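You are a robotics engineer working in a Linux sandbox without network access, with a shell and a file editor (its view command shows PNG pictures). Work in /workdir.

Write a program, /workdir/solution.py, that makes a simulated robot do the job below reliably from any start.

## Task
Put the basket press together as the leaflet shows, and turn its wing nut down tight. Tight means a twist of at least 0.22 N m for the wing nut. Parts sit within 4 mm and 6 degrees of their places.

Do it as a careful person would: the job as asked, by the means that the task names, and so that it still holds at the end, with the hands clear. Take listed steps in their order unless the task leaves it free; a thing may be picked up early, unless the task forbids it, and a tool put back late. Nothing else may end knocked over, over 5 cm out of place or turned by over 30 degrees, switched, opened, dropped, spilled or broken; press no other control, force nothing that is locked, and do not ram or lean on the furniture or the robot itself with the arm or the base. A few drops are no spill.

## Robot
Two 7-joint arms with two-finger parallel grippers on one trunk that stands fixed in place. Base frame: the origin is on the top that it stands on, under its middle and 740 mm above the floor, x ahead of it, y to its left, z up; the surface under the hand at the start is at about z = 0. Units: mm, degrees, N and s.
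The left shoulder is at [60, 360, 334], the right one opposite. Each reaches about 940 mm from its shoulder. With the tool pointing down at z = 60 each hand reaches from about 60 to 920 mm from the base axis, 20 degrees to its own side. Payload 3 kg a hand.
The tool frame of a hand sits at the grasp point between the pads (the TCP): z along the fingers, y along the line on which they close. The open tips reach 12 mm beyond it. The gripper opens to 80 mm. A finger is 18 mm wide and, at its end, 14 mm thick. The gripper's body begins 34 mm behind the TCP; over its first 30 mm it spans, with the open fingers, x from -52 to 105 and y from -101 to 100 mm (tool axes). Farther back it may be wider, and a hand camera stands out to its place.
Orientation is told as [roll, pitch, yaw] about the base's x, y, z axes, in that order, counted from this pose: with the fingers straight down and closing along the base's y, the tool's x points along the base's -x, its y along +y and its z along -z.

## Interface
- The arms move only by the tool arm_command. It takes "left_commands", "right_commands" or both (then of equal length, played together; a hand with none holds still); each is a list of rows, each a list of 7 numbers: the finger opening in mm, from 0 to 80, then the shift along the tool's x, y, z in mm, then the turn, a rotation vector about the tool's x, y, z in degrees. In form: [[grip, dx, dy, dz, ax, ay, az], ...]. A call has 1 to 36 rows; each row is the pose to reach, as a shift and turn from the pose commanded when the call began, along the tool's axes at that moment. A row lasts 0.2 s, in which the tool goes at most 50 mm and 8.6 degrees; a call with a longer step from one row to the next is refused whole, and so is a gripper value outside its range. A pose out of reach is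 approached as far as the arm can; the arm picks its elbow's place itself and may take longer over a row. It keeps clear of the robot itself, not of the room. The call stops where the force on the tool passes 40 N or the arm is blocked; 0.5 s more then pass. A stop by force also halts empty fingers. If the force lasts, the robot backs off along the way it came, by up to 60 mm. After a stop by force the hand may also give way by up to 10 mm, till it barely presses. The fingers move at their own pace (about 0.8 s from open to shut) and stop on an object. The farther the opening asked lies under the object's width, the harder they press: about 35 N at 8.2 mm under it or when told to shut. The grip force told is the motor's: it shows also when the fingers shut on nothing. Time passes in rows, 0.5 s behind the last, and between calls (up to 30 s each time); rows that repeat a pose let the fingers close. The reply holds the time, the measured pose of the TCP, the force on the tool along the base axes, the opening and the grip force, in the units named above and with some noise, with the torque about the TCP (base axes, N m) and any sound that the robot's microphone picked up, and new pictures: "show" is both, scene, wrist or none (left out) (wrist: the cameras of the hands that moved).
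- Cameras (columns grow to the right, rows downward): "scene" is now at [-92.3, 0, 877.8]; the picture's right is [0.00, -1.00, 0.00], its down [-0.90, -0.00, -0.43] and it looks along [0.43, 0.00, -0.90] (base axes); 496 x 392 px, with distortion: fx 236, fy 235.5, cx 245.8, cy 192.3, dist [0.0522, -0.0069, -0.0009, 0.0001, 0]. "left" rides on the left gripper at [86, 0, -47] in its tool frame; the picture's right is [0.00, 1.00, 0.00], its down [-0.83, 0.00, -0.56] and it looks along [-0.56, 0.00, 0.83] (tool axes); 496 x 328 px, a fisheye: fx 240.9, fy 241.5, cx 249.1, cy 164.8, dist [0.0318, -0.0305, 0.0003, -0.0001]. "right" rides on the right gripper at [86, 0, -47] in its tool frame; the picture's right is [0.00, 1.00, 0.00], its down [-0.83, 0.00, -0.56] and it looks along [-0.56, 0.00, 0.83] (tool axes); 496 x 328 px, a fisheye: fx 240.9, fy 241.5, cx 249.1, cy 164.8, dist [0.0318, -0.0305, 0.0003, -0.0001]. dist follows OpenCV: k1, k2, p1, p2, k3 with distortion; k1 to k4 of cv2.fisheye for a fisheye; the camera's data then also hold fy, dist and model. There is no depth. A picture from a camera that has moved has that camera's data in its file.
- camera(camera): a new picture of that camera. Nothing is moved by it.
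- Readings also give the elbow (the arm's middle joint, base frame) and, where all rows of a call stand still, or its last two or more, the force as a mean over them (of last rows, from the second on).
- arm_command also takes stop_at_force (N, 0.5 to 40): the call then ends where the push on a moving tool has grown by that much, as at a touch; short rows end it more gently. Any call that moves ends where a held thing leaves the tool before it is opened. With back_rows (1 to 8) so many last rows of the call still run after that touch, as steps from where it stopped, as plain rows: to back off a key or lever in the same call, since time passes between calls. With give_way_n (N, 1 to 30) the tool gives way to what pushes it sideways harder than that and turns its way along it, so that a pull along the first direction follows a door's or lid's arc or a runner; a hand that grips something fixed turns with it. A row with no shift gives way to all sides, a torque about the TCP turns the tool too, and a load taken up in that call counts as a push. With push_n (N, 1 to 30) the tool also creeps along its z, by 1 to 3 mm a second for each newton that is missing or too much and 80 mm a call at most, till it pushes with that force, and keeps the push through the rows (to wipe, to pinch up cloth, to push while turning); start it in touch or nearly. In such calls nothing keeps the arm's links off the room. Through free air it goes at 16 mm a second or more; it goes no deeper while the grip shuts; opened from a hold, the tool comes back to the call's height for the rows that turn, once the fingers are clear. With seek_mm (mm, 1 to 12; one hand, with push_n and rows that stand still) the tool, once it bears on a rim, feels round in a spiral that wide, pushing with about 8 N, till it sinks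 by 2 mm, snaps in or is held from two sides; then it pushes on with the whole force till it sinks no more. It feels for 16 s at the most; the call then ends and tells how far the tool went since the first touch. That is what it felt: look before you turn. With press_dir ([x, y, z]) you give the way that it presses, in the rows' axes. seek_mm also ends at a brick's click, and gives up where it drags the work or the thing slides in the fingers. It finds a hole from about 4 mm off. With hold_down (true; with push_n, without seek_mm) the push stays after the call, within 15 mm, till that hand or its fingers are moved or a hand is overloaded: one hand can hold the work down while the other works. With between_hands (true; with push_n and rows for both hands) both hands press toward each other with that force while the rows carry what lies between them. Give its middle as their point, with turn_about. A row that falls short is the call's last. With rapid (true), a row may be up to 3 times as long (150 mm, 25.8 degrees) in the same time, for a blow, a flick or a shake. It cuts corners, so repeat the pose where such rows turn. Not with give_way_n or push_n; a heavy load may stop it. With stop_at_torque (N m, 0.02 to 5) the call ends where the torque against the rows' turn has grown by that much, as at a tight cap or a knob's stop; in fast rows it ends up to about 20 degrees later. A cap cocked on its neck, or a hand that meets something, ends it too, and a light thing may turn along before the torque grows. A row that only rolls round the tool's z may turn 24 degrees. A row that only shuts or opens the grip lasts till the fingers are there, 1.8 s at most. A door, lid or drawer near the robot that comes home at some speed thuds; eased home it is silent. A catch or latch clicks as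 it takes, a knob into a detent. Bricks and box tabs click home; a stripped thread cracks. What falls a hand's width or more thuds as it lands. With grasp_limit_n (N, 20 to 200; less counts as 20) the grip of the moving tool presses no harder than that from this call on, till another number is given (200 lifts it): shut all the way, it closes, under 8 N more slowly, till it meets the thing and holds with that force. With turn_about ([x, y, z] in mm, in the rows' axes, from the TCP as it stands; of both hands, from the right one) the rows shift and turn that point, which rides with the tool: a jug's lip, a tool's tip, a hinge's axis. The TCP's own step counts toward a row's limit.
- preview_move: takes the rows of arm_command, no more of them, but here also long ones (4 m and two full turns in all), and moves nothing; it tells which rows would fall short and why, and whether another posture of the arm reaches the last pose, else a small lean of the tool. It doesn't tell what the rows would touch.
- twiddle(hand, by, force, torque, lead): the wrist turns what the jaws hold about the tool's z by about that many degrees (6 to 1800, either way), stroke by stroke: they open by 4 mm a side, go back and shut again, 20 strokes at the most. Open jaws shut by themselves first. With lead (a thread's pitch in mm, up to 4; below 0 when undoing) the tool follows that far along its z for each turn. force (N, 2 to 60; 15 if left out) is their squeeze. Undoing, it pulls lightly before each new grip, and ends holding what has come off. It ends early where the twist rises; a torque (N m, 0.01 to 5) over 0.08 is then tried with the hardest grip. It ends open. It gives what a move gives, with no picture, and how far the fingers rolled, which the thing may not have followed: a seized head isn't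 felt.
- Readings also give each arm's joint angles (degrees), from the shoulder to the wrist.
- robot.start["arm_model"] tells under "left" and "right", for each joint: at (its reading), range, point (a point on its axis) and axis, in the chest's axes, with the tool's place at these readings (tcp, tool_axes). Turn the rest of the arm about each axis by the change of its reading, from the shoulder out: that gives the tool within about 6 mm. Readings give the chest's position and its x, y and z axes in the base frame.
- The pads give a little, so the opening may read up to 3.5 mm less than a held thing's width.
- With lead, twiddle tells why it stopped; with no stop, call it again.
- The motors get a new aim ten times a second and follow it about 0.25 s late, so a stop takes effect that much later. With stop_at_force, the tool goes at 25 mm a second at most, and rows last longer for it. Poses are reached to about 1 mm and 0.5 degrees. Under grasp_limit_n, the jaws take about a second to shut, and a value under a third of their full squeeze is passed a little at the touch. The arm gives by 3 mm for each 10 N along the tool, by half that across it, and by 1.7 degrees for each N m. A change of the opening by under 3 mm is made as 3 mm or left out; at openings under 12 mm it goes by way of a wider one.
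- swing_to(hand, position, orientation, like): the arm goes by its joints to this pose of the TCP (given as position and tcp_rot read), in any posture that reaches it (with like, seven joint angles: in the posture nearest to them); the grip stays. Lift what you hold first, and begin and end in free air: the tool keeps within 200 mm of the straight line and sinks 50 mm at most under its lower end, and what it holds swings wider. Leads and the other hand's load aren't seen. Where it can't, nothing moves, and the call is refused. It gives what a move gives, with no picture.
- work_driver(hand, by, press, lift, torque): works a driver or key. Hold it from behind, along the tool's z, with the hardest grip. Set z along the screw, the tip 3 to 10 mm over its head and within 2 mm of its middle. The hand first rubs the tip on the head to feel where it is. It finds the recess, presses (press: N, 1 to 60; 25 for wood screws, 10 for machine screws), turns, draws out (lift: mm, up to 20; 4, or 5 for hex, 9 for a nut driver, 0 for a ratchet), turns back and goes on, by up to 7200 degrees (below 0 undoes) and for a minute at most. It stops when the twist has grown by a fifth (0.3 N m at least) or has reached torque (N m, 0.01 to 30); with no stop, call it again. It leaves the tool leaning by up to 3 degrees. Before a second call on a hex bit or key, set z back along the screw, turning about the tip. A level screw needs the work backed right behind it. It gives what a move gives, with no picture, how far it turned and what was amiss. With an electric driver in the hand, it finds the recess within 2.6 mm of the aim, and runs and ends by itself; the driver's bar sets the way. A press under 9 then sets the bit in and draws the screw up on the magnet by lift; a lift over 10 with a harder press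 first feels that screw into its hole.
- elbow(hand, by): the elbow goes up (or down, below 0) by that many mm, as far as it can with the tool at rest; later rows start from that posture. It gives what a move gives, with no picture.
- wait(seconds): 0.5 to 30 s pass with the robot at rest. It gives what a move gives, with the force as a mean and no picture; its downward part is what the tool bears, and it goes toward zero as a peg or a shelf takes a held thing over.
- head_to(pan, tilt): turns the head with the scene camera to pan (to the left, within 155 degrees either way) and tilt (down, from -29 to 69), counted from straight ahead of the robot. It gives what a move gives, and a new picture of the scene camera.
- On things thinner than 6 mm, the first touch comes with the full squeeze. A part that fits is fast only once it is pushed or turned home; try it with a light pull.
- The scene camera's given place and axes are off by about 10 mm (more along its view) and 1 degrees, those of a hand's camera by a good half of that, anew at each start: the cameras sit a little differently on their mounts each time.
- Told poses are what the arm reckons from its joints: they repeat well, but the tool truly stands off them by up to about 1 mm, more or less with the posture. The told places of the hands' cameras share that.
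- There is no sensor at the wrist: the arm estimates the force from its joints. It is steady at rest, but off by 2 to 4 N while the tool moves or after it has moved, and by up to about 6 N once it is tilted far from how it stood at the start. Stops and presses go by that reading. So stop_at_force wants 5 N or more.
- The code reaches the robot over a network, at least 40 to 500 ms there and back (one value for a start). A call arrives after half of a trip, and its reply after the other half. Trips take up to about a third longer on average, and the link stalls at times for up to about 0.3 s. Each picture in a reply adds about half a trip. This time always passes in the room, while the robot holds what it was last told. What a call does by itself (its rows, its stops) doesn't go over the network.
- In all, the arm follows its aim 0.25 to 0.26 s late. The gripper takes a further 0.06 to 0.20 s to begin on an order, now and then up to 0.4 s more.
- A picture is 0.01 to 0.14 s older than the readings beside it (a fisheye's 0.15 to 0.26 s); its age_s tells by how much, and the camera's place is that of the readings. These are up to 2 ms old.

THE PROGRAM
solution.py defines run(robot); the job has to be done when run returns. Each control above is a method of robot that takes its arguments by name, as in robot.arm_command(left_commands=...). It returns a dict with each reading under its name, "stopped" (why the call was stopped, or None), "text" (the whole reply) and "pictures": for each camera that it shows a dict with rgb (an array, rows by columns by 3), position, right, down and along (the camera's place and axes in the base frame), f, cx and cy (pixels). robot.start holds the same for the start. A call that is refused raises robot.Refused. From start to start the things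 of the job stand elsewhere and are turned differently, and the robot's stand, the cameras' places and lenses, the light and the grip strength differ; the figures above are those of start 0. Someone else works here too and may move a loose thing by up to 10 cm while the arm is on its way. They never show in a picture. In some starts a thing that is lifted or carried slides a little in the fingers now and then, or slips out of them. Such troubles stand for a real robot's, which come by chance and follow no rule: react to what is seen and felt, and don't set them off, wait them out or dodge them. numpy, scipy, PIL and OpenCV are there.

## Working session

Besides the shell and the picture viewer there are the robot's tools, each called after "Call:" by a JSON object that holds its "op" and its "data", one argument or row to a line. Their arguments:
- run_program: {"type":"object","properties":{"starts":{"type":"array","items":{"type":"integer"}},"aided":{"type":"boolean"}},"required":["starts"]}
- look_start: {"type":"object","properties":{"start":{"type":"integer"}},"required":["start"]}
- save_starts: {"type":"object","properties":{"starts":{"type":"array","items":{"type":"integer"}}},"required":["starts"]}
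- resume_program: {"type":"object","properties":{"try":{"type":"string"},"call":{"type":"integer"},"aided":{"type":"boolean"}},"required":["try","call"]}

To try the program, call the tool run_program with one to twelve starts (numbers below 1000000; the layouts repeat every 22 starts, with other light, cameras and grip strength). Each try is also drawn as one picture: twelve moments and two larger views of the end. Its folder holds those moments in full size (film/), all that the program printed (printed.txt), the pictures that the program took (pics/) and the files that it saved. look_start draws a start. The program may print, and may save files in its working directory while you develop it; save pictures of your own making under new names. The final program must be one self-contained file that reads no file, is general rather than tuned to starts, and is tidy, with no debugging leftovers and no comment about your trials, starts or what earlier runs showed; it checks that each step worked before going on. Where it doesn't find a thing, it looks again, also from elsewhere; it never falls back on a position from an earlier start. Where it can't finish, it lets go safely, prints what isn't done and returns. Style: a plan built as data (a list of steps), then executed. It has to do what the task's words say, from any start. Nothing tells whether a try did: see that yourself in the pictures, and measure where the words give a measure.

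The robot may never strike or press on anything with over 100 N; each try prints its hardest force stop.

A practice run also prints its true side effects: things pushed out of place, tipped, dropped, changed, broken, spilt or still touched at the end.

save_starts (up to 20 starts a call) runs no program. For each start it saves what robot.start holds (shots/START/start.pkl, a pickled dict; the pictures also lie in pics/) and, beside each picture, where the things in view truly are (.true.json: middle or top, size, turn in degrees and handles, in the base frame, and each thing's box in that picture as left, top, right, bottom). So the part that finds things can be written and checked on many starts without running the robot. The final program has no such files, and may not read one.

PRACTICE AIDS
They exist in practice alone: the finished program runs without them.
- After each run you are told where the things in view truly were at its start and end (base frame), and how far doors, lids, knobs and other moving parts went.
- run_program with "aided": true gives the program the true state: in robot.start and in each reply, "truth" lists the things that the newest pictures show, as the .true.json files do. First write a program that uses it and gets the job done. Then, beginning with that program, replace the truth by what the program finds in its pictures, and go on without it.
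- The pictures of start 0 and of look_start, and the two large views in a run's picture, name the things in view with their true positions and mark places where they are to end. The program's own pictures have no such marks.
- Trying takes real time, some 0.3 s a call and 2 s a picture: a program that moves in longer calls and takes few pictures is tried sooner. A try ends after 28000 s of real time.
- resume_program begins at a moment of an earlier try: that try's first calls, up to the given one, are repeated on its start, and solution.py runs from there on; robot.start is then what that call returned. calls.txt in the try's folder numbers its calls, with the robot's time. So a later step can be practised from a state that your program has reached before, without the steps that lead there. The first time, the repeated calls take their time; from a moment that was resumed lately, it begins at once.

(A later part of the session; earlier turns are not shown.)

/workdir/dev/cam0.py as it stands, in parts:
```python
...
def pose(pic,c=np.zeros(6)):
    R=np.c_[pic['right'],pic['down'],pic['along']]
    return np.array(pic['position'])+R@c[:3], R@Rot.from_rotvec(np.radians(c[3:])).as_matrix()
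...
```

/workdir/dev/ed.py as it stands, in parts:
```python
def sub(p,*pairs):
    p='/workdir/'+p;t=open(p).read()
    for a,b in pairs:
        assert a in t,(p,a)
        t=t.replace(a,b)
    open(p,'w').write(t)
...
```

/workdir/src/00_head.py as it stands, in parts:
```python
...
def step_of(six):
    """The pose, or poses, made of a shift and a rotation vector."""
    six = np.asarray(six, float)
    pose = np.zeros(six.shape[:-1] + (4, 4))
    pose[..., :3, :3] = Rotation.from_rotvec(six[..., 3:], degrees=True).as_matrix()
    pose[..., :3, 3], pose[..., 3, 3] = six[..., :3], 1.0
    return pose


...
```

```bash
cd /workdir; cat dev/debug.py dev/x0.py dev/x1.py dev/x2.py dev/t_shove.py dev/t_plan.py dev/util.py dev/build.sh dev/ed.py; ls runs; ls dev
```

```text
import pickle as _pk, time as _tm, sys as _sys, os as _os
np.set_printoptions(precision=1,suppress=True,linewidth=200)
_print=print;_LOG=open('log.txt','w')
def print(*a):
    t=' '.join(map(str,a));_LOG.write(t+'\n');_LOG.flush()
    if not t.startswith((' ','==')) or '!!' in t: _print(t[:130])
_SH={id(v):k for k,v in list(globals().items()) if isinstance(v,Shape)}
_DBG=dict(n=0,calls=0,ims=[],truth={},views=[],t0=_tm.time())
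_TN={'PLATE':'pressing plate','COLLAR':'brass collar','NUT':'wing nut','HOOP':'steel hoop','BLOCK':'pressing block','STAVE':'oak stave'}
def _crop(view,shape,pose,others,label):
    px=view.project(placed(pose,shape.surface));c=(px.min(0)+px.max(0))/2;w=min(330,max(60,(px.max(0)-px.min(0)).max()*1.35));sc=240/w
    M=np.float32([[sc,0,120-c[0]*sc],[0,sc,120-c[1]*sc]])
    im=cv2.warpAffine(view.rgb,M,(240,240),flags=cv2.INTER_CUBIC)
    e,_=view.edges_of(shape,pose,others)
    for x,y in view.project(placed(pose,e[:,:3]))*sc+M[:,2]: cv2.circle(im,(int(round(x)),int(round(y))),1 if sc>1.2 else 0,(0,255,0),-1)
    im=np.ascontiguousarray(im[::-1,::-1]);cv2.putText(im,label,(2,12),0,.42,(0,0,0),3);cv2.putText(im,label,(2,12),0,.42,(255,255,255),1)
    return im
def _report(tag,shape,pose,score,views,others,guess=None):
    n=_SH.get(id(shape),'?');_DBG['n']+=1;e=''
    tr=[t for t in getattr(views[-1],'truth',None) or [] if t['name']==_TN.get(n)]
    if tr:
        t=min(tr,key=lambda t:norm(pose[:3,3]-t['centre']));e=f"err {pose[:3,3]-t['centre']} true tilt {t['tilt']}"
    print(f"  #{_DBG['n']} {tag} {n} {score:.2f} at {pose[:3,3]} tilt {tilt_of(pose):.1f}",'' if guess is None else f"d {six_of(inverse(guess)@pose)}",e)
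    for v in best_views(views,pose[:3,3],2): _DBG['ims'].append(_crop(v,shape,pose,others,f"#{_DBG['n']} {tag} {score:.2f}"))
    _DBG['views'].append(dict(n=_DBG['n'],tag=tag,shape=n,pose=pose,guess=guess,score=score,others=[(_SH.get(id(s)),p) for s,p in others],views=[(v.lens,v.eye,getattr(v,'tool',None),v.opening,getattr(v,'truth',None)) for v in views]))
_track=track
def track(shape,guess,spread,views,others=(),*a,**k):
    r=_track(shape,guess,spread,views,others,*a,**k);f=_sys._getframe(1)
    while f.f_code.co_name.startswith('<'): f=f.f_back
    if f.f_code.co_name not in('sightings','follow'): _report(f.f_code.co_name,shape,*r,views,others,guess)
    return r
_follow=follow
def follow(shape,guess,spread,views,others=(),*a,**k):
    r=_follow(shape,guess,spread,views,others,*a,**k);_report(_sys._getframe(1).f_code.co_name,shape,*r,views,others,guess);return r
_sightings=sightings
def sightings(shape,rests,play,area,views,others=(),*a,**k):
    r=_sightings(shape,rests,play,area,views,others,*a,**k)
    if r:_report(_sys._getframe(1).f_code.co_name,shape,*r[0],views,others)
    if len(r)!=1:print('     others',[(p[:3,3].round().astype(int).tolist(),round(s,2)) for p,s in r[1:10 if shape is STAVE else 3]])
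    return r
_plan_carry=plan_carry
def plan_carry(cell,name,part,*a,**k):
    t=_tm.time();r=_plan_carry(cell,name,part,*a,**k)
    print('  plan',name,r and (round(float(r.cost),1),r.hand,'grip',[g.pose is r.grip.pose for g in part.grips+part.pinches].index(True),'to',r.target[:3,3].round().tolist()),f'{_tm.time()-t:.1f}s');return r
_look=Cell.look
def _look2(self,hand):
    v=_look(self,hand);v.truth=_DBG.get('last',{}).get('truth');return v
Cell.look=_look2
class _Spy:
    def __init__(s,r): s._r=r
    def __getattr__(s,n):
        f=getattr(s._r,n)
        if n in('start','Refused'): return f
        def g(**k):
            try: r=f(**k)
            except s._r.Refused as e: _DBG['calls']+=0;print('  REFUSED',n,e,'from',_DBG['last'].get(str(k.get('hand'))+'_joint angles'),'to',np.round(k.get('like',0)).tolist(),np.round(k.get('position',0)).tolist());raise
            _DBG['calls']+=1;_DBG['last']=r
            for t in r.get('truth') or []:
                if t['name'] in('basket press','press leaflet','stave board','fittings board'):
                    o=_DBG['truth'].setdefault(t['name'],t)
                    if norm(np.subtract(o['centre'],t['centre']))>1.5 or abs(o['yaw']-t['yaw'])>1.5: print('  !!MOVED' if norm(np.subtract(o['centre'],t['centre']))>3.5 else '  moved',t['name'],o['centre'],o['yaw'],'->',t['centre'],t['yaw'],'by call',_DBG['calls']);_DBG['truth'][t['name']]=t
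            if r.get('sound') or r.get('heard'): print('  SOUND',_DBG['calls'],r.get('sound') or r.get('heard'))
            for key in r:
                if key not in s._r.start and not any(w in key for w in('allow','taken','mean','stop')): print('  KEY',_DBG['calls'],key,str(r[key])[:200])
            h=k.get('hand') or ('left' if 'left_commands' in k else 'right')
            opts={a:b for a,b in k.items() if not a.endswith('commands')}
            if n in('arm_command','twiddle') and (opts or r['stopped'] or 'reach' in r['text'] or k[h+'_commands'][0][0]==0 and not any(k[h+'_commands'][0][1:])):
                print(f"    c{_DBG['calls']} {h[0]} {opts} p{r[h+'_position']} f{r[h+'_force']} t{r[h+'_ft_torque']} w{r[h+'_gripper_width']}",(r['stopped'] or '')[:70],'OUT OF REACH' if 'reach' in r['text'] else '')
            elif r.get('stopped'): print('    STOPPED',n,r['stopped'])
            return r
        return g
def _dump(views=True):
    I=_DBG['ims']
    for k in range(0,len(I),48):
        J=I[k:k+48];J+=[np.zeros_like(J[0])]*(-len(J)%8)
        cv2.imwrite(f'dbg{k//48}.jpg',np.vstack([np.hstack(J[i:i+8]) for i in range(0,len(J),8)])[...,::-1])
    if views:_pk.dump(_DBG['views'],open('views.pkl','wb'))
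    print(f"real {_tm.time()-_DBG['t0']:.0f}s cpu {_tm.process_time():.0f}s calls {_DBG['calls']}")
def _state(j):
    return dict(things={k:(_SH[id(t.shape)],t.pose.tolist()) for k,t in j.things.items()},held={k:(_SH[id(t.shape)],t.pose.tolist()) for k,t in j.held.items()},grip=dict(j.grip),
      **{a:{k:v.tolist() for k,v in getattr(j,a).items()} for a in('mount','fitted','last_seen')})
def _mark(j,label):
    print(f"== {label} after call {_DBG['calls']} clock {j.reply.get('clock')}")
    open(f"state_{_DBG['calls']}.txt",'w').write(repr(_state(j)))
def _restore(robot,S,calls=0):
    j=Job.__new__(Job);j.last_seen={k:np.array(v) for k,v in S.get('last_seen',{}).items()};j.setbacks=0;j.put_off=Counter();j.carried=None;j.random=np.random.default_rng(0);j.robot=robot;_DBG['calls']=calls;j.reply=robot.wait(seconds=0.5);j.grip=S['grip']
    for a in('things','held'): setattr(j,a,{k:Thing(globals()[s],np.array(p)) for k,(s,p) in S[a].items()})
    for a in('mount','fitted'): setattr(j,a,{k:np.array(v) for k,v in S[a].items()})
    return j
_route=Cell.route
def _route2(self,hand,goal,roundabout):
    try: return _route(self,hand,goal,roundabout)
    except Trouble:
        c=self.clearance(hand,np.array([self.posture(hand),goal]));print('  NOROUTE',hand,self.posture(hand).tolist(),goal.round().tolist(),c.min(1),c.argmin(1));raise
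Cell.route=_route2
def _go(j,steps):
    import traceback
    try:
        for s in steps:
            _mark(j,s.words)
            if not j.carry_out(s): print('NOT DONE',s.words);break
        else: print('ALL DONE')
        j.stand_clear()
    except Exception as e: print('FAILED',repr(e));print('  ',[f.name+':'+str(f.lineno) for f in traceback.extract_tb(e.__traceback__)])
    _mark(j,'end');_dump()
def run(robot):
    _go(Job(_Spy(robot)),PLAN)
def run(robot):
    _go(Job(_Spy(robot)),[s for s in PLAN if 'slot' not in s.words and 'hoop' not in s.words])
_S={'things': {'press': ('PRESS', [[-0.4663930584513233, -0.8845773587118217, -0.0006414692807812008, 313.59891309806875], [0.8845771816077318, -0.46639341774586723, 0.0006242293260100448, 4.638456733099021], [-0.0008513561786749537, -0.0002762928639485403, 0.9999995994273749, -0.4645828382776858], [0.0, 0.0, 0.0, 1.0]]), 'leaflet': ('LEAFLET', [[0.9999979293082571, 0.002027105713146373, 0.00017950383223825527, 617.0678504648838], [-0.0020270865963495526, 0.999997939774362, -0.00010661595858476024, 7.365662457581074], [-0.0001797195842386177, 0.00010625186800365158, 0.9999999782057056, -0.3010839421022431], [0.0, 0.0, 0.0, 1.0]]), 'beyond the left': ('KEEP_OUT', [[-0.041317317621778836, -0.9991460736508516, 5.2655746173589506e-05, 329.5517902595584], [0.9991460628489718, -0.04131732529239057, -0.0001540262343411343, 686.8140197377851], [0.00015607030187433807, 4.624683062935759e-05, 0.9999999867516454, -0.7427973302617578], [0.0, 0.0, 0.0, 1.0]]), 'stave 1': ('STAVE', [[-0.04018843856275945, -0.9991846374047357, -0.0038664945692244643, 320.12869799579926], [0.9991919792076005, -0.04019017435075007, 0.0003722537494557932, 198.8663011966097], [-0.0005273453185358995, -0.003848410064279071, 0.9999924557949886, 51.544134097077055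], [0.0, 0.0, 0.0, 1.0]]), 'stave 2': ('STAVE', [[-0.044190824809923014, -0.9990228448427237, 0.0007255928398284646, 439.19149503326133], [0.9990230912629384, -0.0441906780959732, 0.00021700889454052323, 204.39435141616536], [-0.00018473240356644543, 0.0007344738038845222, 0.999999713211044, 52.32953862967833], [0.0, 0.0, 0.0, 1.0]]), 'stave 3': ('STAVE', [[-0.03802714734553935, -0.9992757248921891, 0.0014006091353055603, 317.51595566909566], [0.9992746145881042, -0.03802416244652289, 0.0020994546995688466, 256.7638975479142], [-0.002044677127505031, 0.0014794294270768318, 0.999996815286936, 51.43068497447692], [0.0, 0.0, 0.0, 1.0]]), 'stave 4': ('STAVE', [[-0.041225601026446616, -0.9991474320800655, -0.002204265823043463, 436.6898787762175], [0.999139183583584, -0.04123526042888541, 0.004532673084488458, 261.9299591287838], [-0.004619702148092762, -0.0020155061826724087, 0.9999872979627743, 52.47513303445555], [0.0, 0.0, 0.0, 1.0]]), 'stave 5': ('STAVE', [[-0.03807148658941657, -0.9992646622096445, -0.0045493700571301796, 315.15257493569743], [0.9992743558279363, -0.03806582506992579, -0.0013246684144561632, 314.6479861380461], [0.0011505188109382474, -0.004596500929038054, 0.999988774179828, 52.11418146533456], [0.0, 0.0, 0.0, 1.0]]), 'stave 6': ('STAVE', [[-0.040064195900794526, -0.9991808935806663, -0.0056922851442751604, 434.2709911022746], [0.999197000071699, -0.040060896238954424, -0.0006925606462071361, 319.7478747211985], [0.00046395532080870116, -0.005715461125115262, 0.9999835589896404, 52.60681356272016], [0.0, 0.0, 0.0, 1.0]]), 'stave 7': ('STAVE', [[-0.03902886102807525, -0.999230618076563, -0.0038626293092231087, 312.6197319955075], [0.9992380566623852, -0.0390276683731275, -0.00038369119950086675, 372.31091050574486], [0.00023264657869910695, -0.0038746612350582864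, 0.9999924664095639, 52.43458994414208], [0.0, 0.0, 0.0, 1.0]]), 'stave 8': ('STAVE', [[-0.038762220688073154, -0.9992472315108842, -0.0015686188708731795, 431.95300971244956], [0.9992484175299826, -0.038762643282612724, 0.0002398949143556019, 377.5928712404172], [-0.00030051814276140773, -0.0015581410648154946, 0.9999987409418414, 52.72749217598892], [0.0, 0.0, 0.0, 1.0]]), 'rack': ('RACK', [[0.9991460747193233, -0.041317325336574916, 0.0, 346.0787173082699], [0.041317325336574916, 0.9991460747193233, 0.0, 287.1555945981964], [0.0, 0.0, 1.0, 0.0], [0.0, 0.0, 0.0, 1.0]]), 'beyond the right': ('KEEP_OUT', [[-0.04669319325862433, 0.9989092726537246, -0.0001034877749822524, 313.064230348887], [-0.9989092780127987, -0.04669319319528011, 3.0294149354456603e-06, -704.1555343092033], [-1.8060640008636323e-06, 0.00010351635164771404, 0.9999999946405513, -0.7058626662669303], [0.0, 0.0, 0.0, 1.0]]), 'glass 0': ('GLASS', [[0.999999983773579, 7.195260616391012e-08, -0.00018014670748833715, 312.0016091073428], [-5.9035319978488085e-08, 0.9999999974292474, 7.170426336666697e-05, -584.6217552259037], [0.00018014671218453317, -7.17042515681449e-05, 0.9999999812028308, -0.686624503939873], [0.0, 0.0, 0.0, 1.0]]), 'glass 1': ('GLASS', [[0.9999999942853406, -1.0027287537549939e-07, -0.00010690794368688859, 312.34944039987886], [8.065927375538851e-08, 0.999999983170749, -0.0001834625166019279, -703.9873453672609], [0.00010690796028402203, 0.00018346250693038502, 0.9999999774560979, -1.2250481220093639], [0.0, 0.0, 0.0, 1.0]]), 'holder 0': ('HOLDER', [[0.9999999925828263, -1.2538526045690947e-06, 0.0001217898806492454, 228.0558810470457], [1.3178287666223327e-06, 0.9999998620286416, -0.000525300829045657, -544.8317930418381], [-0.00012178920519591745, 0.0005253009856476178, 0.9999998546131214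, 1.4203896585224318], [0.0, 0.0, 0.0, 1.0]]), 'holder 1': ('HOLDER', [[0.9999999968287538, -3.2636478829281397e-07, -7.963909577353136e-05, 228.15524315778586], [3.047052972291521e-07, 0.9999999630159926, -0.000271970440514197, -664.6476709752058], [7.96391815897337e-05, 0.0002719704153852575, 0.999999959844846, 1.9910320889289077], [0.0, 0.0, 0.0, 1.0]]), 'hoop': ('HOOP', [[-0.7074508865082676, 0.7067190017228245, -0.007841924671921246, 410.79635557561767], [-0.7067201083068182, -0.7074864345405442, -0.003103780905129655, -227.08168915007113], [-0.007741556268912739, 0.003346273300612716, 0.9999644347483232, 16.725986049123087], [0.0, 0.0, 0.0, 1.0]]), 'board': ('BOARD', [[0.9989092780056984, 0.046693193445453945, 0.0, 331.74150765233674], [-0.046693193445453945, 0.9989092780056984, 0.0, -304.5918231040838], [0.0, 0.0, 1.0000000000000002, 0.0], [0.0, 0.0, 0.0, 1.0]]), 'plate': ('PLATE', [[0.9751475221611358, -0.2215556330589773, -0.000641469280781201, 313.57004698043363], [0.22155602594876755, 0.9751474440839927, 0.0006242293260100455, 4.666547052769525], [0.0004872256061140508, -0.0007508370651371085, 0.9999995994273756, 44.535399135954215], [0.0, 0.0, 0.0, 1.0]]), 'block': ('BLOCK', [[-0.22155563305897674, -0.9751475221611341, -0.0006414692807812008, 313.5379735163946], [0.9751474440839906, -0.22155602594876722, 0.0006242293260100448, 4.6977585190700015], [-0.0007508370651371068, -0.0004872256061140498, 0.9999995994273748, 94.53537910732292], [0.0, 0.0, 0.0, 1.0]]), 'collar': ('COLLAR', [[-0.22155563305897633, -0.9751475221611327, -0.0006414692807812, 313.5123147451632], [0.975147444083989, -0.2215560259487669, 0.000624229326010044, 4.722727692110376], [-0.0007508370651371056, -0.000487225606114049, 0.9999995994273736, 134.53536308441772], [0.0, 0.0, 0.0, 1.0]]), 'nut':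 ('NUT', [[0.4663930584513229, 0.8845773587118214, -0.0006414692807812007, 313.4953158092226], [-0.8845771816077312, 0.4663934177458668, 0.0006242293260100446, 4.739269769249644], [0.0008513561786749531, 0.0002762928639485403, 0.9999995994273747, 161.03535246924332], [0.0, 0.0, 0.0, 1.0]])}, 'held': {}, 'grip': {'left': 40.0, 'right': 80.0}, 'mount': {'left': [[0.00424757203099569, -0.8307206771147945, -0.5566600710898698, 76.74095468576125], [0.9999587357658178, -0.0009417074387667386, 0.009035482982491528, 1.3859329106485139], [-0.008030173471084317, -0.5566754798031395, 0.8306823980920559, -38.79665599699676], [0.0, 0.0, 0.0, 1.0]], 'right': [[-0.0036685692484041024, -0.8203143997957272, -0.5718882295409178, 83.46333203239958], [0.999992939919086, -0.0034745900939252205, -0.0014308513767293358, -2.544791614669592], [-0.0008133291888966908, -0.5718894411411033, 0.8203213550840591, -47.26977393565859], [0.0, 0.0, 0.0, 1.0]]}, 'fitted': {'plate': [[-0.2588190451025214, 0.9659258262890711, 1.1714260441638931e-19, 2.842170943040401e-14], [-0.9659258262890703, -0.2588190451025213, -2.631599694793646e-19, -5.684341886080802e-14], [2.0561397819037487e-19, 1.7425562150752358e-19, 1.0000000000000007, 45.00000000000003], [0.0, 0.0, 0.0, 1.0]], 'block': [[0.965925826289069, 0.25881904510252096, 7.069889182430937e-20, 0.0], [-0.25881904510252085, 0.9659258262890688, 4.559703450731698e-21, -5.684341886080802e-14], [8.953236921504868e-20, 2.0000030582104195e-20, 0.9999999999999999, 95.0], [0.0, 0.0, 0.0, 1.0]], 'collar': [[0.9659258262890673, 0.2588190451025206, -2.6717904500890772e-20, 2.842170943040401e-14], [-0.25881904510252046, 0.9659258262890673, 9.244814827893112e-20, 5.684341886080802e-14], [-5.075078820583181e-20, 3.9820429230582705e-20, 0.9999999999999987, 134.9999999999998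], [0.0, 0.0, 0.0, 1.0]], 'nut': [[-0.9999999999999993, -2.330891142251611e-16, -9.842246960124216e-20, 0.0], [8.352255753920865e-17, -0.9999999999999994, 5.718393500096826e-20, 0.0], [-9.997747647308281e-21, -5.718390109127402e-20, 0.9999999999999998, 161.49999999999997], [0.0, 0.0, 0.0, 1.0]]}, 'last_seen': {'plate': [249.79730559249373, -408.7873386210771], 'block': [464.63210888943087, -404.2490080522923], 'collar': [392.49779145473104, -365.72575276541943], 'nut': [162.65992317710032, -225.11684146136446]}}
def run(robot):
    j=_restore(robot,_S,166);rng=np.random.default_rng(2);D=[];t0=_tm.time()
    def ok(P,w): return min(g.min() for g in hand_gaps(j.others(),np.array(P),[w]))>3
    def outw(T):
        return unit(np.r_[T[:2,3]-(60,-360),0])
    while _tm.time()-t0<700:
        h='right' if _tm.time()-t0<560 else 'left';w=float(rng.choice([0,20,40]))
        az=rng.uniform(-60,50) if h=='right' else rng.uniform(-25,40)
        T=shift(60,-360)@turn(z=az)@shift(175,0,rng.uniform(24,34))@turn(z=rng.uniform(-60,60) if h=='right' else rng.uniform(20,90))@turn(y=rng.uniform(0,55))@turn(z=rng.uniform(0,360))@FINGERS_DOWN
        if not ok([T],w) or j.choose_posture(h,[T,shift(*(-45*outw(T)))@T])[1]>7: continue
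        try: j.move(h,grip=w,rest=0);j.go(h,T)
        except (Trouble,robot.Refused) as e: continue
        for k in range(4):
            T=j.tool(h)
            for _ in range(80):
                A=shift(*(outw(T)*(12 if k else 0)))@T
                B=shift(*(rng.normal(size=3)*(2,12,8)))@A@turn(*(rng.normal(size=3)*(6,6,12))) if k else A
                C=shift(*(-outw(B)*(40 if k else 75)))@B
                if ok([A,B,C,(B+C)/2],w) and B[2,3]<36: break
            else: break
            P=[A]
            n=max(2,int(norm(six_of(inverse(A)@B)[3:])/8)+1)
            P+=[A@step_of(six_of(inverse(A)@B)*s) for s in np.linspace(0,1,n+1)[1:]]+[B@step_of(six_of(inverse(B)@C)*s) for s in np.linspace(0,1,9)[1:]]
            j.run_through(h,P)
            msg=[v for q,v in j.reply.items() if 'out of reach' in q]
            D.append(dict(h=h,q=j.posture(h),T=j.tool(h),w=j.opening(h),msg=msg,stopped=j.reply['stopped'],n=len(P)))
            if j.reply['stopped']: _print(j.reply['stopped']);break
        j.move(h,shift(*(outw(j.tool(h))*60+(0,0,40)))@j.tool(h))
        _pk.dump(D,open('probe.pkl','wb'))
    _print(len(D))
from util import *
W=pickle.load(open('/workdir/dev/worlds.pkl','rb'));ims=[]
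for s in map(int,sys.argv[1].split(',')):
    j=world_job(W[s]);j.set_part('nut',j.things['nut'].pose)
    for n in('plate','collar','hoop','block'): j.things.pop(n,0)
    for k in range(2):
        t=time.time();r=plan_shove(j,'nut');P=j.things['nut'].pose
        im=np.full((360,360,3),255,'uint8');pt=lambda p:(int(150+(p[0]-P[0,3])*2.2),int(180-(p[1]-P[1,3])*2.2))
        for rad in(71,101):cv2.circle(im,pt((60,-360)),int(rad*2.2),(0,0,0))
        cv2.polylines(im,[np.array([pt(p) for p in placed(j.things['board'].pose,[(-145,-120,0),(-145,120,0),(145,120,0),(145,-120,0)])])],True,(150,100,0))
        for p in placed(P,NUT.surface): cv2.circle(im,pt(p),1,(int(p[2]*9),0,0),-1)
        if r:
            print(s,r[0],r[1][:3,3],r[1][:3,2],(r[2]-r[1])[:3,3],placed(r[1],finger_points(80))[:,2].min().round(1),trunk_gap(r[1],80).round(1),round(time.time()-t),flush=True)
            for T,c in((r[1],(0,160,0)),(r[2],(0,0,255))):
                for p in placed(T,finger_points(80)):
                    if p[2]<30: cv2.circle(im,pt(p),2,c,-1)
        else: print(s,None,round(time.time()-t))
        ims.append(im)
save(ims,4,sys.argv[2])
from util import *
W=pickle.load(open('/workdir/dev/worlds.pkl','rb'))
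for s in map(int,sys.argv[1].split(',')):
    j=world_job(W[s]) if s in W else job_from(state(f'013_start{s}',sorted(int(f.split('_')[-1][:-4]) for f in glob.glob(f'/workdir/runs/013_start{s}/state_*'))[0]))
    out=[]
    for n in ['plate','block']+sorted(STAVES,key=lambda n:j.things[n].pose[1,3] if n in j.things else 0)+['hoop','collar','nut']:
        part=part_of(n);t=time.time()
        if n in j.things and (len(sys.argv)<3 or n.split()[0] in sys.argv[2]):
            j.set_part(n,j.things[n].pose);c=j.plan_fit(n);tag=''
            if not c:
                tag='SHIFT'
                try:c=j.plan_shift(n)
                except Trouble: tag='NONE'+str(j.things[n].pose[:3,3].round())
            out.append(f"{n[:2]}:{tag}"+(f"{c.hand[0]}g{[g.pose is c.grip.pose for g in part.grips+part.pinches].index(True)}/{c.cost:.1f}"+(f'@{c.target[:3,3].round()}t{tilt_of(c.target):.0f} z{(j.things[n].pose@c.taken@c.grip.pose)[:3,2]}' if tag else '') if c else '')+(f'({time.time()-t:.0f}s)' if time.time()-t>4 else ''))
        j.fitted[n]=[seat for seat in part.seats if all(norm((seat-o)[:3,3])>5 for o in j.fitted.values())][0];j.set_press(j.press)
    print(s,*out,flush=True)
import sys,pickle,time,json,glob; sys.path.insert(0,'/workdir/dev')
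from lib import *
np.set_printoptions(precision=2,suppress=True,linewidth=170)
def truth(s):
    seen={}
    for c in ['scene','left','right']:
        for t in json.load(open(f'/workdir/shots/{s}/pics/000_{c}.true.json'))['things']: seen[(t['name'],tuple(t['centre']))]=t
    return list(seen.values())
def overlay(view,things,sc=2,crop=None,others=()):
    im=cv2.resize(view.rgb,None,fx=sc,fy=sc,interpolation=cv2.INTER_CUBIC)
    for sh,p in things:
        e,_=view.edges_of(sh,p,[t for t in list(things)+list(others) if t[1] is not p])
        for u,v in (view.project(placed(p,e[:,:3]))+.5)*sc-.5:
            cv2.circle(im,(int(round(u)),int(round(v))),1 if sc>2 else 0,(0,255,0),-1)
    if crop is not None:
        c=((view.project(np.array([crop[0]]))[0])*sc).astype(int);w=crop[1]
        im=cv2.copyMakeBorder(im,w,w,w,w,0)[c[1]+w//2:c[1]+w//2+w,c[0]+w//2:c[0]+w//2+w]
    return im[::-1,::-1] if view.own else im
def save(ims,cols,f='/tmp/m1.png'):
    h=max(i.shape[0] for i in ims);w=max(i.shape[1] for i in ims)
    W=np.zeros((h*((len(ims)+cols-1)//cols),w*cols,3),'uint8')
    for k,i in enumerate(ims): W[h*(k//cols):h*(k//cols)+i.shape[0],w*(k%cols):w*(k%cols)+i.shape[1]]=i
    cv2.imwrite(f,W[...,::-1])
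def surveys():
    for f in sorted(glob.glob('/workdir/runs/00[78]_start*/survey.pkl'),key=lambda f:int(f.split('start')[1].split('/')[0])):
        yield int(f.split('start')[1].split('/')[0]),pickle.load(open(f,'rb'))
def calibrated(D,h):
    S=[d for d in D['data'] if d['h']==h];tm=S[0]['told']
    V=[View(d['pic'],tm,tm,d['w']) for d in S]
    m=mount_from_fingers(tm,V[:4])
    c=[t for t in D['start']['truth'] if t['name']=='basket press'][0]['centre']
    P=search(PRESS,[turn(z=a) for a in range(0,180,6)],(c[0]-40,c[0]+40,c[1]-40,c[1]+40),V[:1],1)[0]
    P,sc=track(PRESS,P,[3,3,.3,.05,.05,3],V[:4])
    m2=fit_mount(m,V[:4],P)
    for v in V: v.eye=v.tool@m2
    P,sc=track(PRESS,P,[1,1,.3,.05,.05,1],V[:4],rounds=0)
    return V,m,m2,P,sc
def cached(s,D,h):
    m,P,sc=pickle.load(open('/workdir/dev/mounts.pkl','rb'))[s][h]
    return [View(d['pic'],d['told'],m,d['w']) for d in D['data'] if d['h']==h],P
def alltruth(D):
    seen={}
    for d in D['data']:
        for t in d['truth']: seen[(t['name'],tuple(np.round(np.array(t['centre'])/20)) if t['name']=='oak stave' else 0)]=t
    return list(seen.values())
def crop(view,c,w=64,sc=3,things=(),others=()):
    u,v=view.project(np.array([c],float))[0]
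    M=np.float32([[sc,0,w*sc/2-u*sc],[0,sc,w*sc/2-v*sc]])
    im=cv2.warpAffine(view.rgb,M,(w*sc,w*sc),flags=cv2.INTER_CUBIC)
    for sh,p in things:
        e,_=view.edges_of(sh,p,[t for t in list(things)+list(others) if t[1] is not p])
        for x,y in view.project(placed(p,e[:,:3]))*sc+M[:,2]: cv2.circle(im,(int(round(x)),int(round(y))),1 if sc>3 else 0,(0,255,0),-1)
    return im[::-1,::-1]
import lib
def mkview(v):
    V=View(v[0],np.eye(4),np.eye(4),80);V.eye=v[1]
    if v[2] is not None: V.tool=v[2];V.opening=v[3];V.own=[(fingers(v[3]),v[2])]
    V.truth=v[4];return V
def records(run):
    R=pickle.load(open(f'/workdir/runs/{run}/views.pkl','rb'))
    return {r['n']:r for r in R}
def unpack(r):
    return getattr(lib,r['shape']),[mkview(v) for v in r['views']],[(getattr(lib,s),p) for s,p in r['others'] if s]
def job_from(S):
    j=Job.__new__(Job);j.last_seen={};j.setbacks=0;j.put_off=Counter();j.random=np.random.default_rng(0);j.grip=dict(S['grip'])
    for a in('things','held'): setattr(j,a,{k:Thing(getattr(lib,s),np.array(p)) for k,(s,p) in S[a].items()})
    for a in('mount','fitted'): setattr(j,a,{k:np.array(v) for k,v in S[a].items()})
    j.reply={h+'_joint angles':PARKED for h in OTHER};j.reply.update({h+'_gripper_width':80 for h in OTHER})
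    return j
def state(run,call): return eval(open(f'/workdir/runs/{run}/state_{call}.txt').read())
def world_job(w,upto=None):
    SH=dict(press='PRESS',leaflet='LEAFLET',glass='GLASS',holder='HOLDER',board='BOARD')
    S=dict(things={(f'stave {int(k[-1])+1}' if 'stave' in k else k):(k.split()[0].upper(),level(p) if k in('board','press') else p) for k,p in w.items()},held={},grip={h:80 for h in OTHER},mount={},told_mount={},fitted={})
    j=job_from(S);b=j.things['board'].pose
    j.things['beyond']=Thing(KEEP_OUT,b@turn(z=-90)@shift(400,0,-160))
    return j
#!/bin/bash
# build.sh [extra files]: joins src/*.py (and extras) into solution.py; always refreshes dev/lib.py
cd /workdir
python3 - "$@" <<'P'
import glob,sys
t='\n\n\n'.join(open(f).read().strip('\n') for f in sorted(glob.glob('src/*.py')))+'\n'
open('dev/lib.py','w').write(t)
open('solution.py','w').write(t+''.join('\n\n'+open(f).read() for f in sys.argv[1:]))
P
def sub(p,*pairs):
    p='/workdir/'+p;t=open(p).read()
    for a,b in pairs:
        assert a in t,(p,a)
        t=t.replace(a,b)
    open(p,'w').write(t)
def between(p,a,b,new):
    p='/workdir/'+p;t=open(p).read();i=t.index(a);j=t.index(b,i+1) if b else len(t)
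    open(p,'w').write(t[:i]+new+t[j:])
003_start0
004_start0
005_start0
006_start0
007_start0
008_start1
008_start14
008_start15
008_start16
008_start17
008_start18
008_start2
008_start3
008_start7
008_start9
009_start8
010_start19
010_start5
010_start8
011_start20
011_start5
011_start8
012_start8
013_start19
013_start20
013_start5
013_start8
014_start0
014_start17
014_start2
014_start20
014_start5
014_start9
015_start2
016_start2
017_start0
017_start2
018_start2
019_start2
020_start2
021_start2
022_start0
022_start17
022_start2
022_start20
022_start3
022_start5
022_start9
023_start20
024_start5
025_start5
base0.py
build.sh
cache.py
cam0.py
debug.py
dims.py
ed.py
kin0.py
lib.py
mont.py
mounts.pkl
rect.py
t_find.py
t_nut.py
t_nut2.py
t_plan.py
t_probe.py
t_shove.py
util.py
worlds.pkl
x0.py
x1.py
x2.py
x_survey.py
```

```bash
cd /workdir; export PYTHONPATH=$PYTHONPATH:/workdir/dev OMP_NUM_THREADS=1
python3 - <<'P'
from ed import *
sub('src/00_head.py',("""    pose[..., :3, :3] = Rotation.from_rotvec(six[..., 3:], degrees=True).as_matrix()
""","""    turns = Rotation.from_rotvec(six[..., 3:].reshape(-1, 3), degrees=True)
    pose[..., :3, :3] = turns.as_matrix().reshape(six.shape[:-1] + (3, 3))
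"""))
P
dev/build.sh dev/debug.py dev/x1.py; cd dev; (python3 t_shove.py 14,17 /tmp/a1.png & python3 t_shove.py 16,9 /tmp/a2.png; wait)
```

```text
14 None 10
14 right [ 204.25 -385.71   28.54] [-0.35  0.64 -0.68] [26.82 29.68  0.  ] 5.0 3.4 9
16 None 10
16 None 9
9 right [ 154.   -266.22   43.94] [-0.72 -0.29 -0.63] [39.77  4.26  0.  ] 12.9 2.3 10
17 right [ 175.1  -482.18   39.79] [-0.78 -0.29 -0.55] [ 34.4  -20.42   0.  ] 11.2 14.7 10
17 None 10
9 right [ 181.83 -264.65   38.94] [-0.59  0.31 -0.75] [38.91  9.28  0.  ] 12.8 4.2 11
```

```bash
cd /workdir; ls -la /tmp/a1.png /tmp/a2.png; python3 -c "
import cv2,numpy as np
a=cv2.imread('/tmp/a1.png');b=cv2.imread('/tmp/a2.png');cv2.imwrite('/tmp/m1.png',np.vstack([a,b]))"; grep -n "turns = " src/00_head.py
```

```text
-rw-r--r-- 1 agent agent 27635 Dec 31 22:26 /tmp/a1.png
-rw-r--r-- 1 agent agent 26964 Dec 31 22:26 /tmp/a2.png
44:    turns = Rotation.from_rotvec(six[..., 3:].reshape(-1, 3), degrees=True)
```

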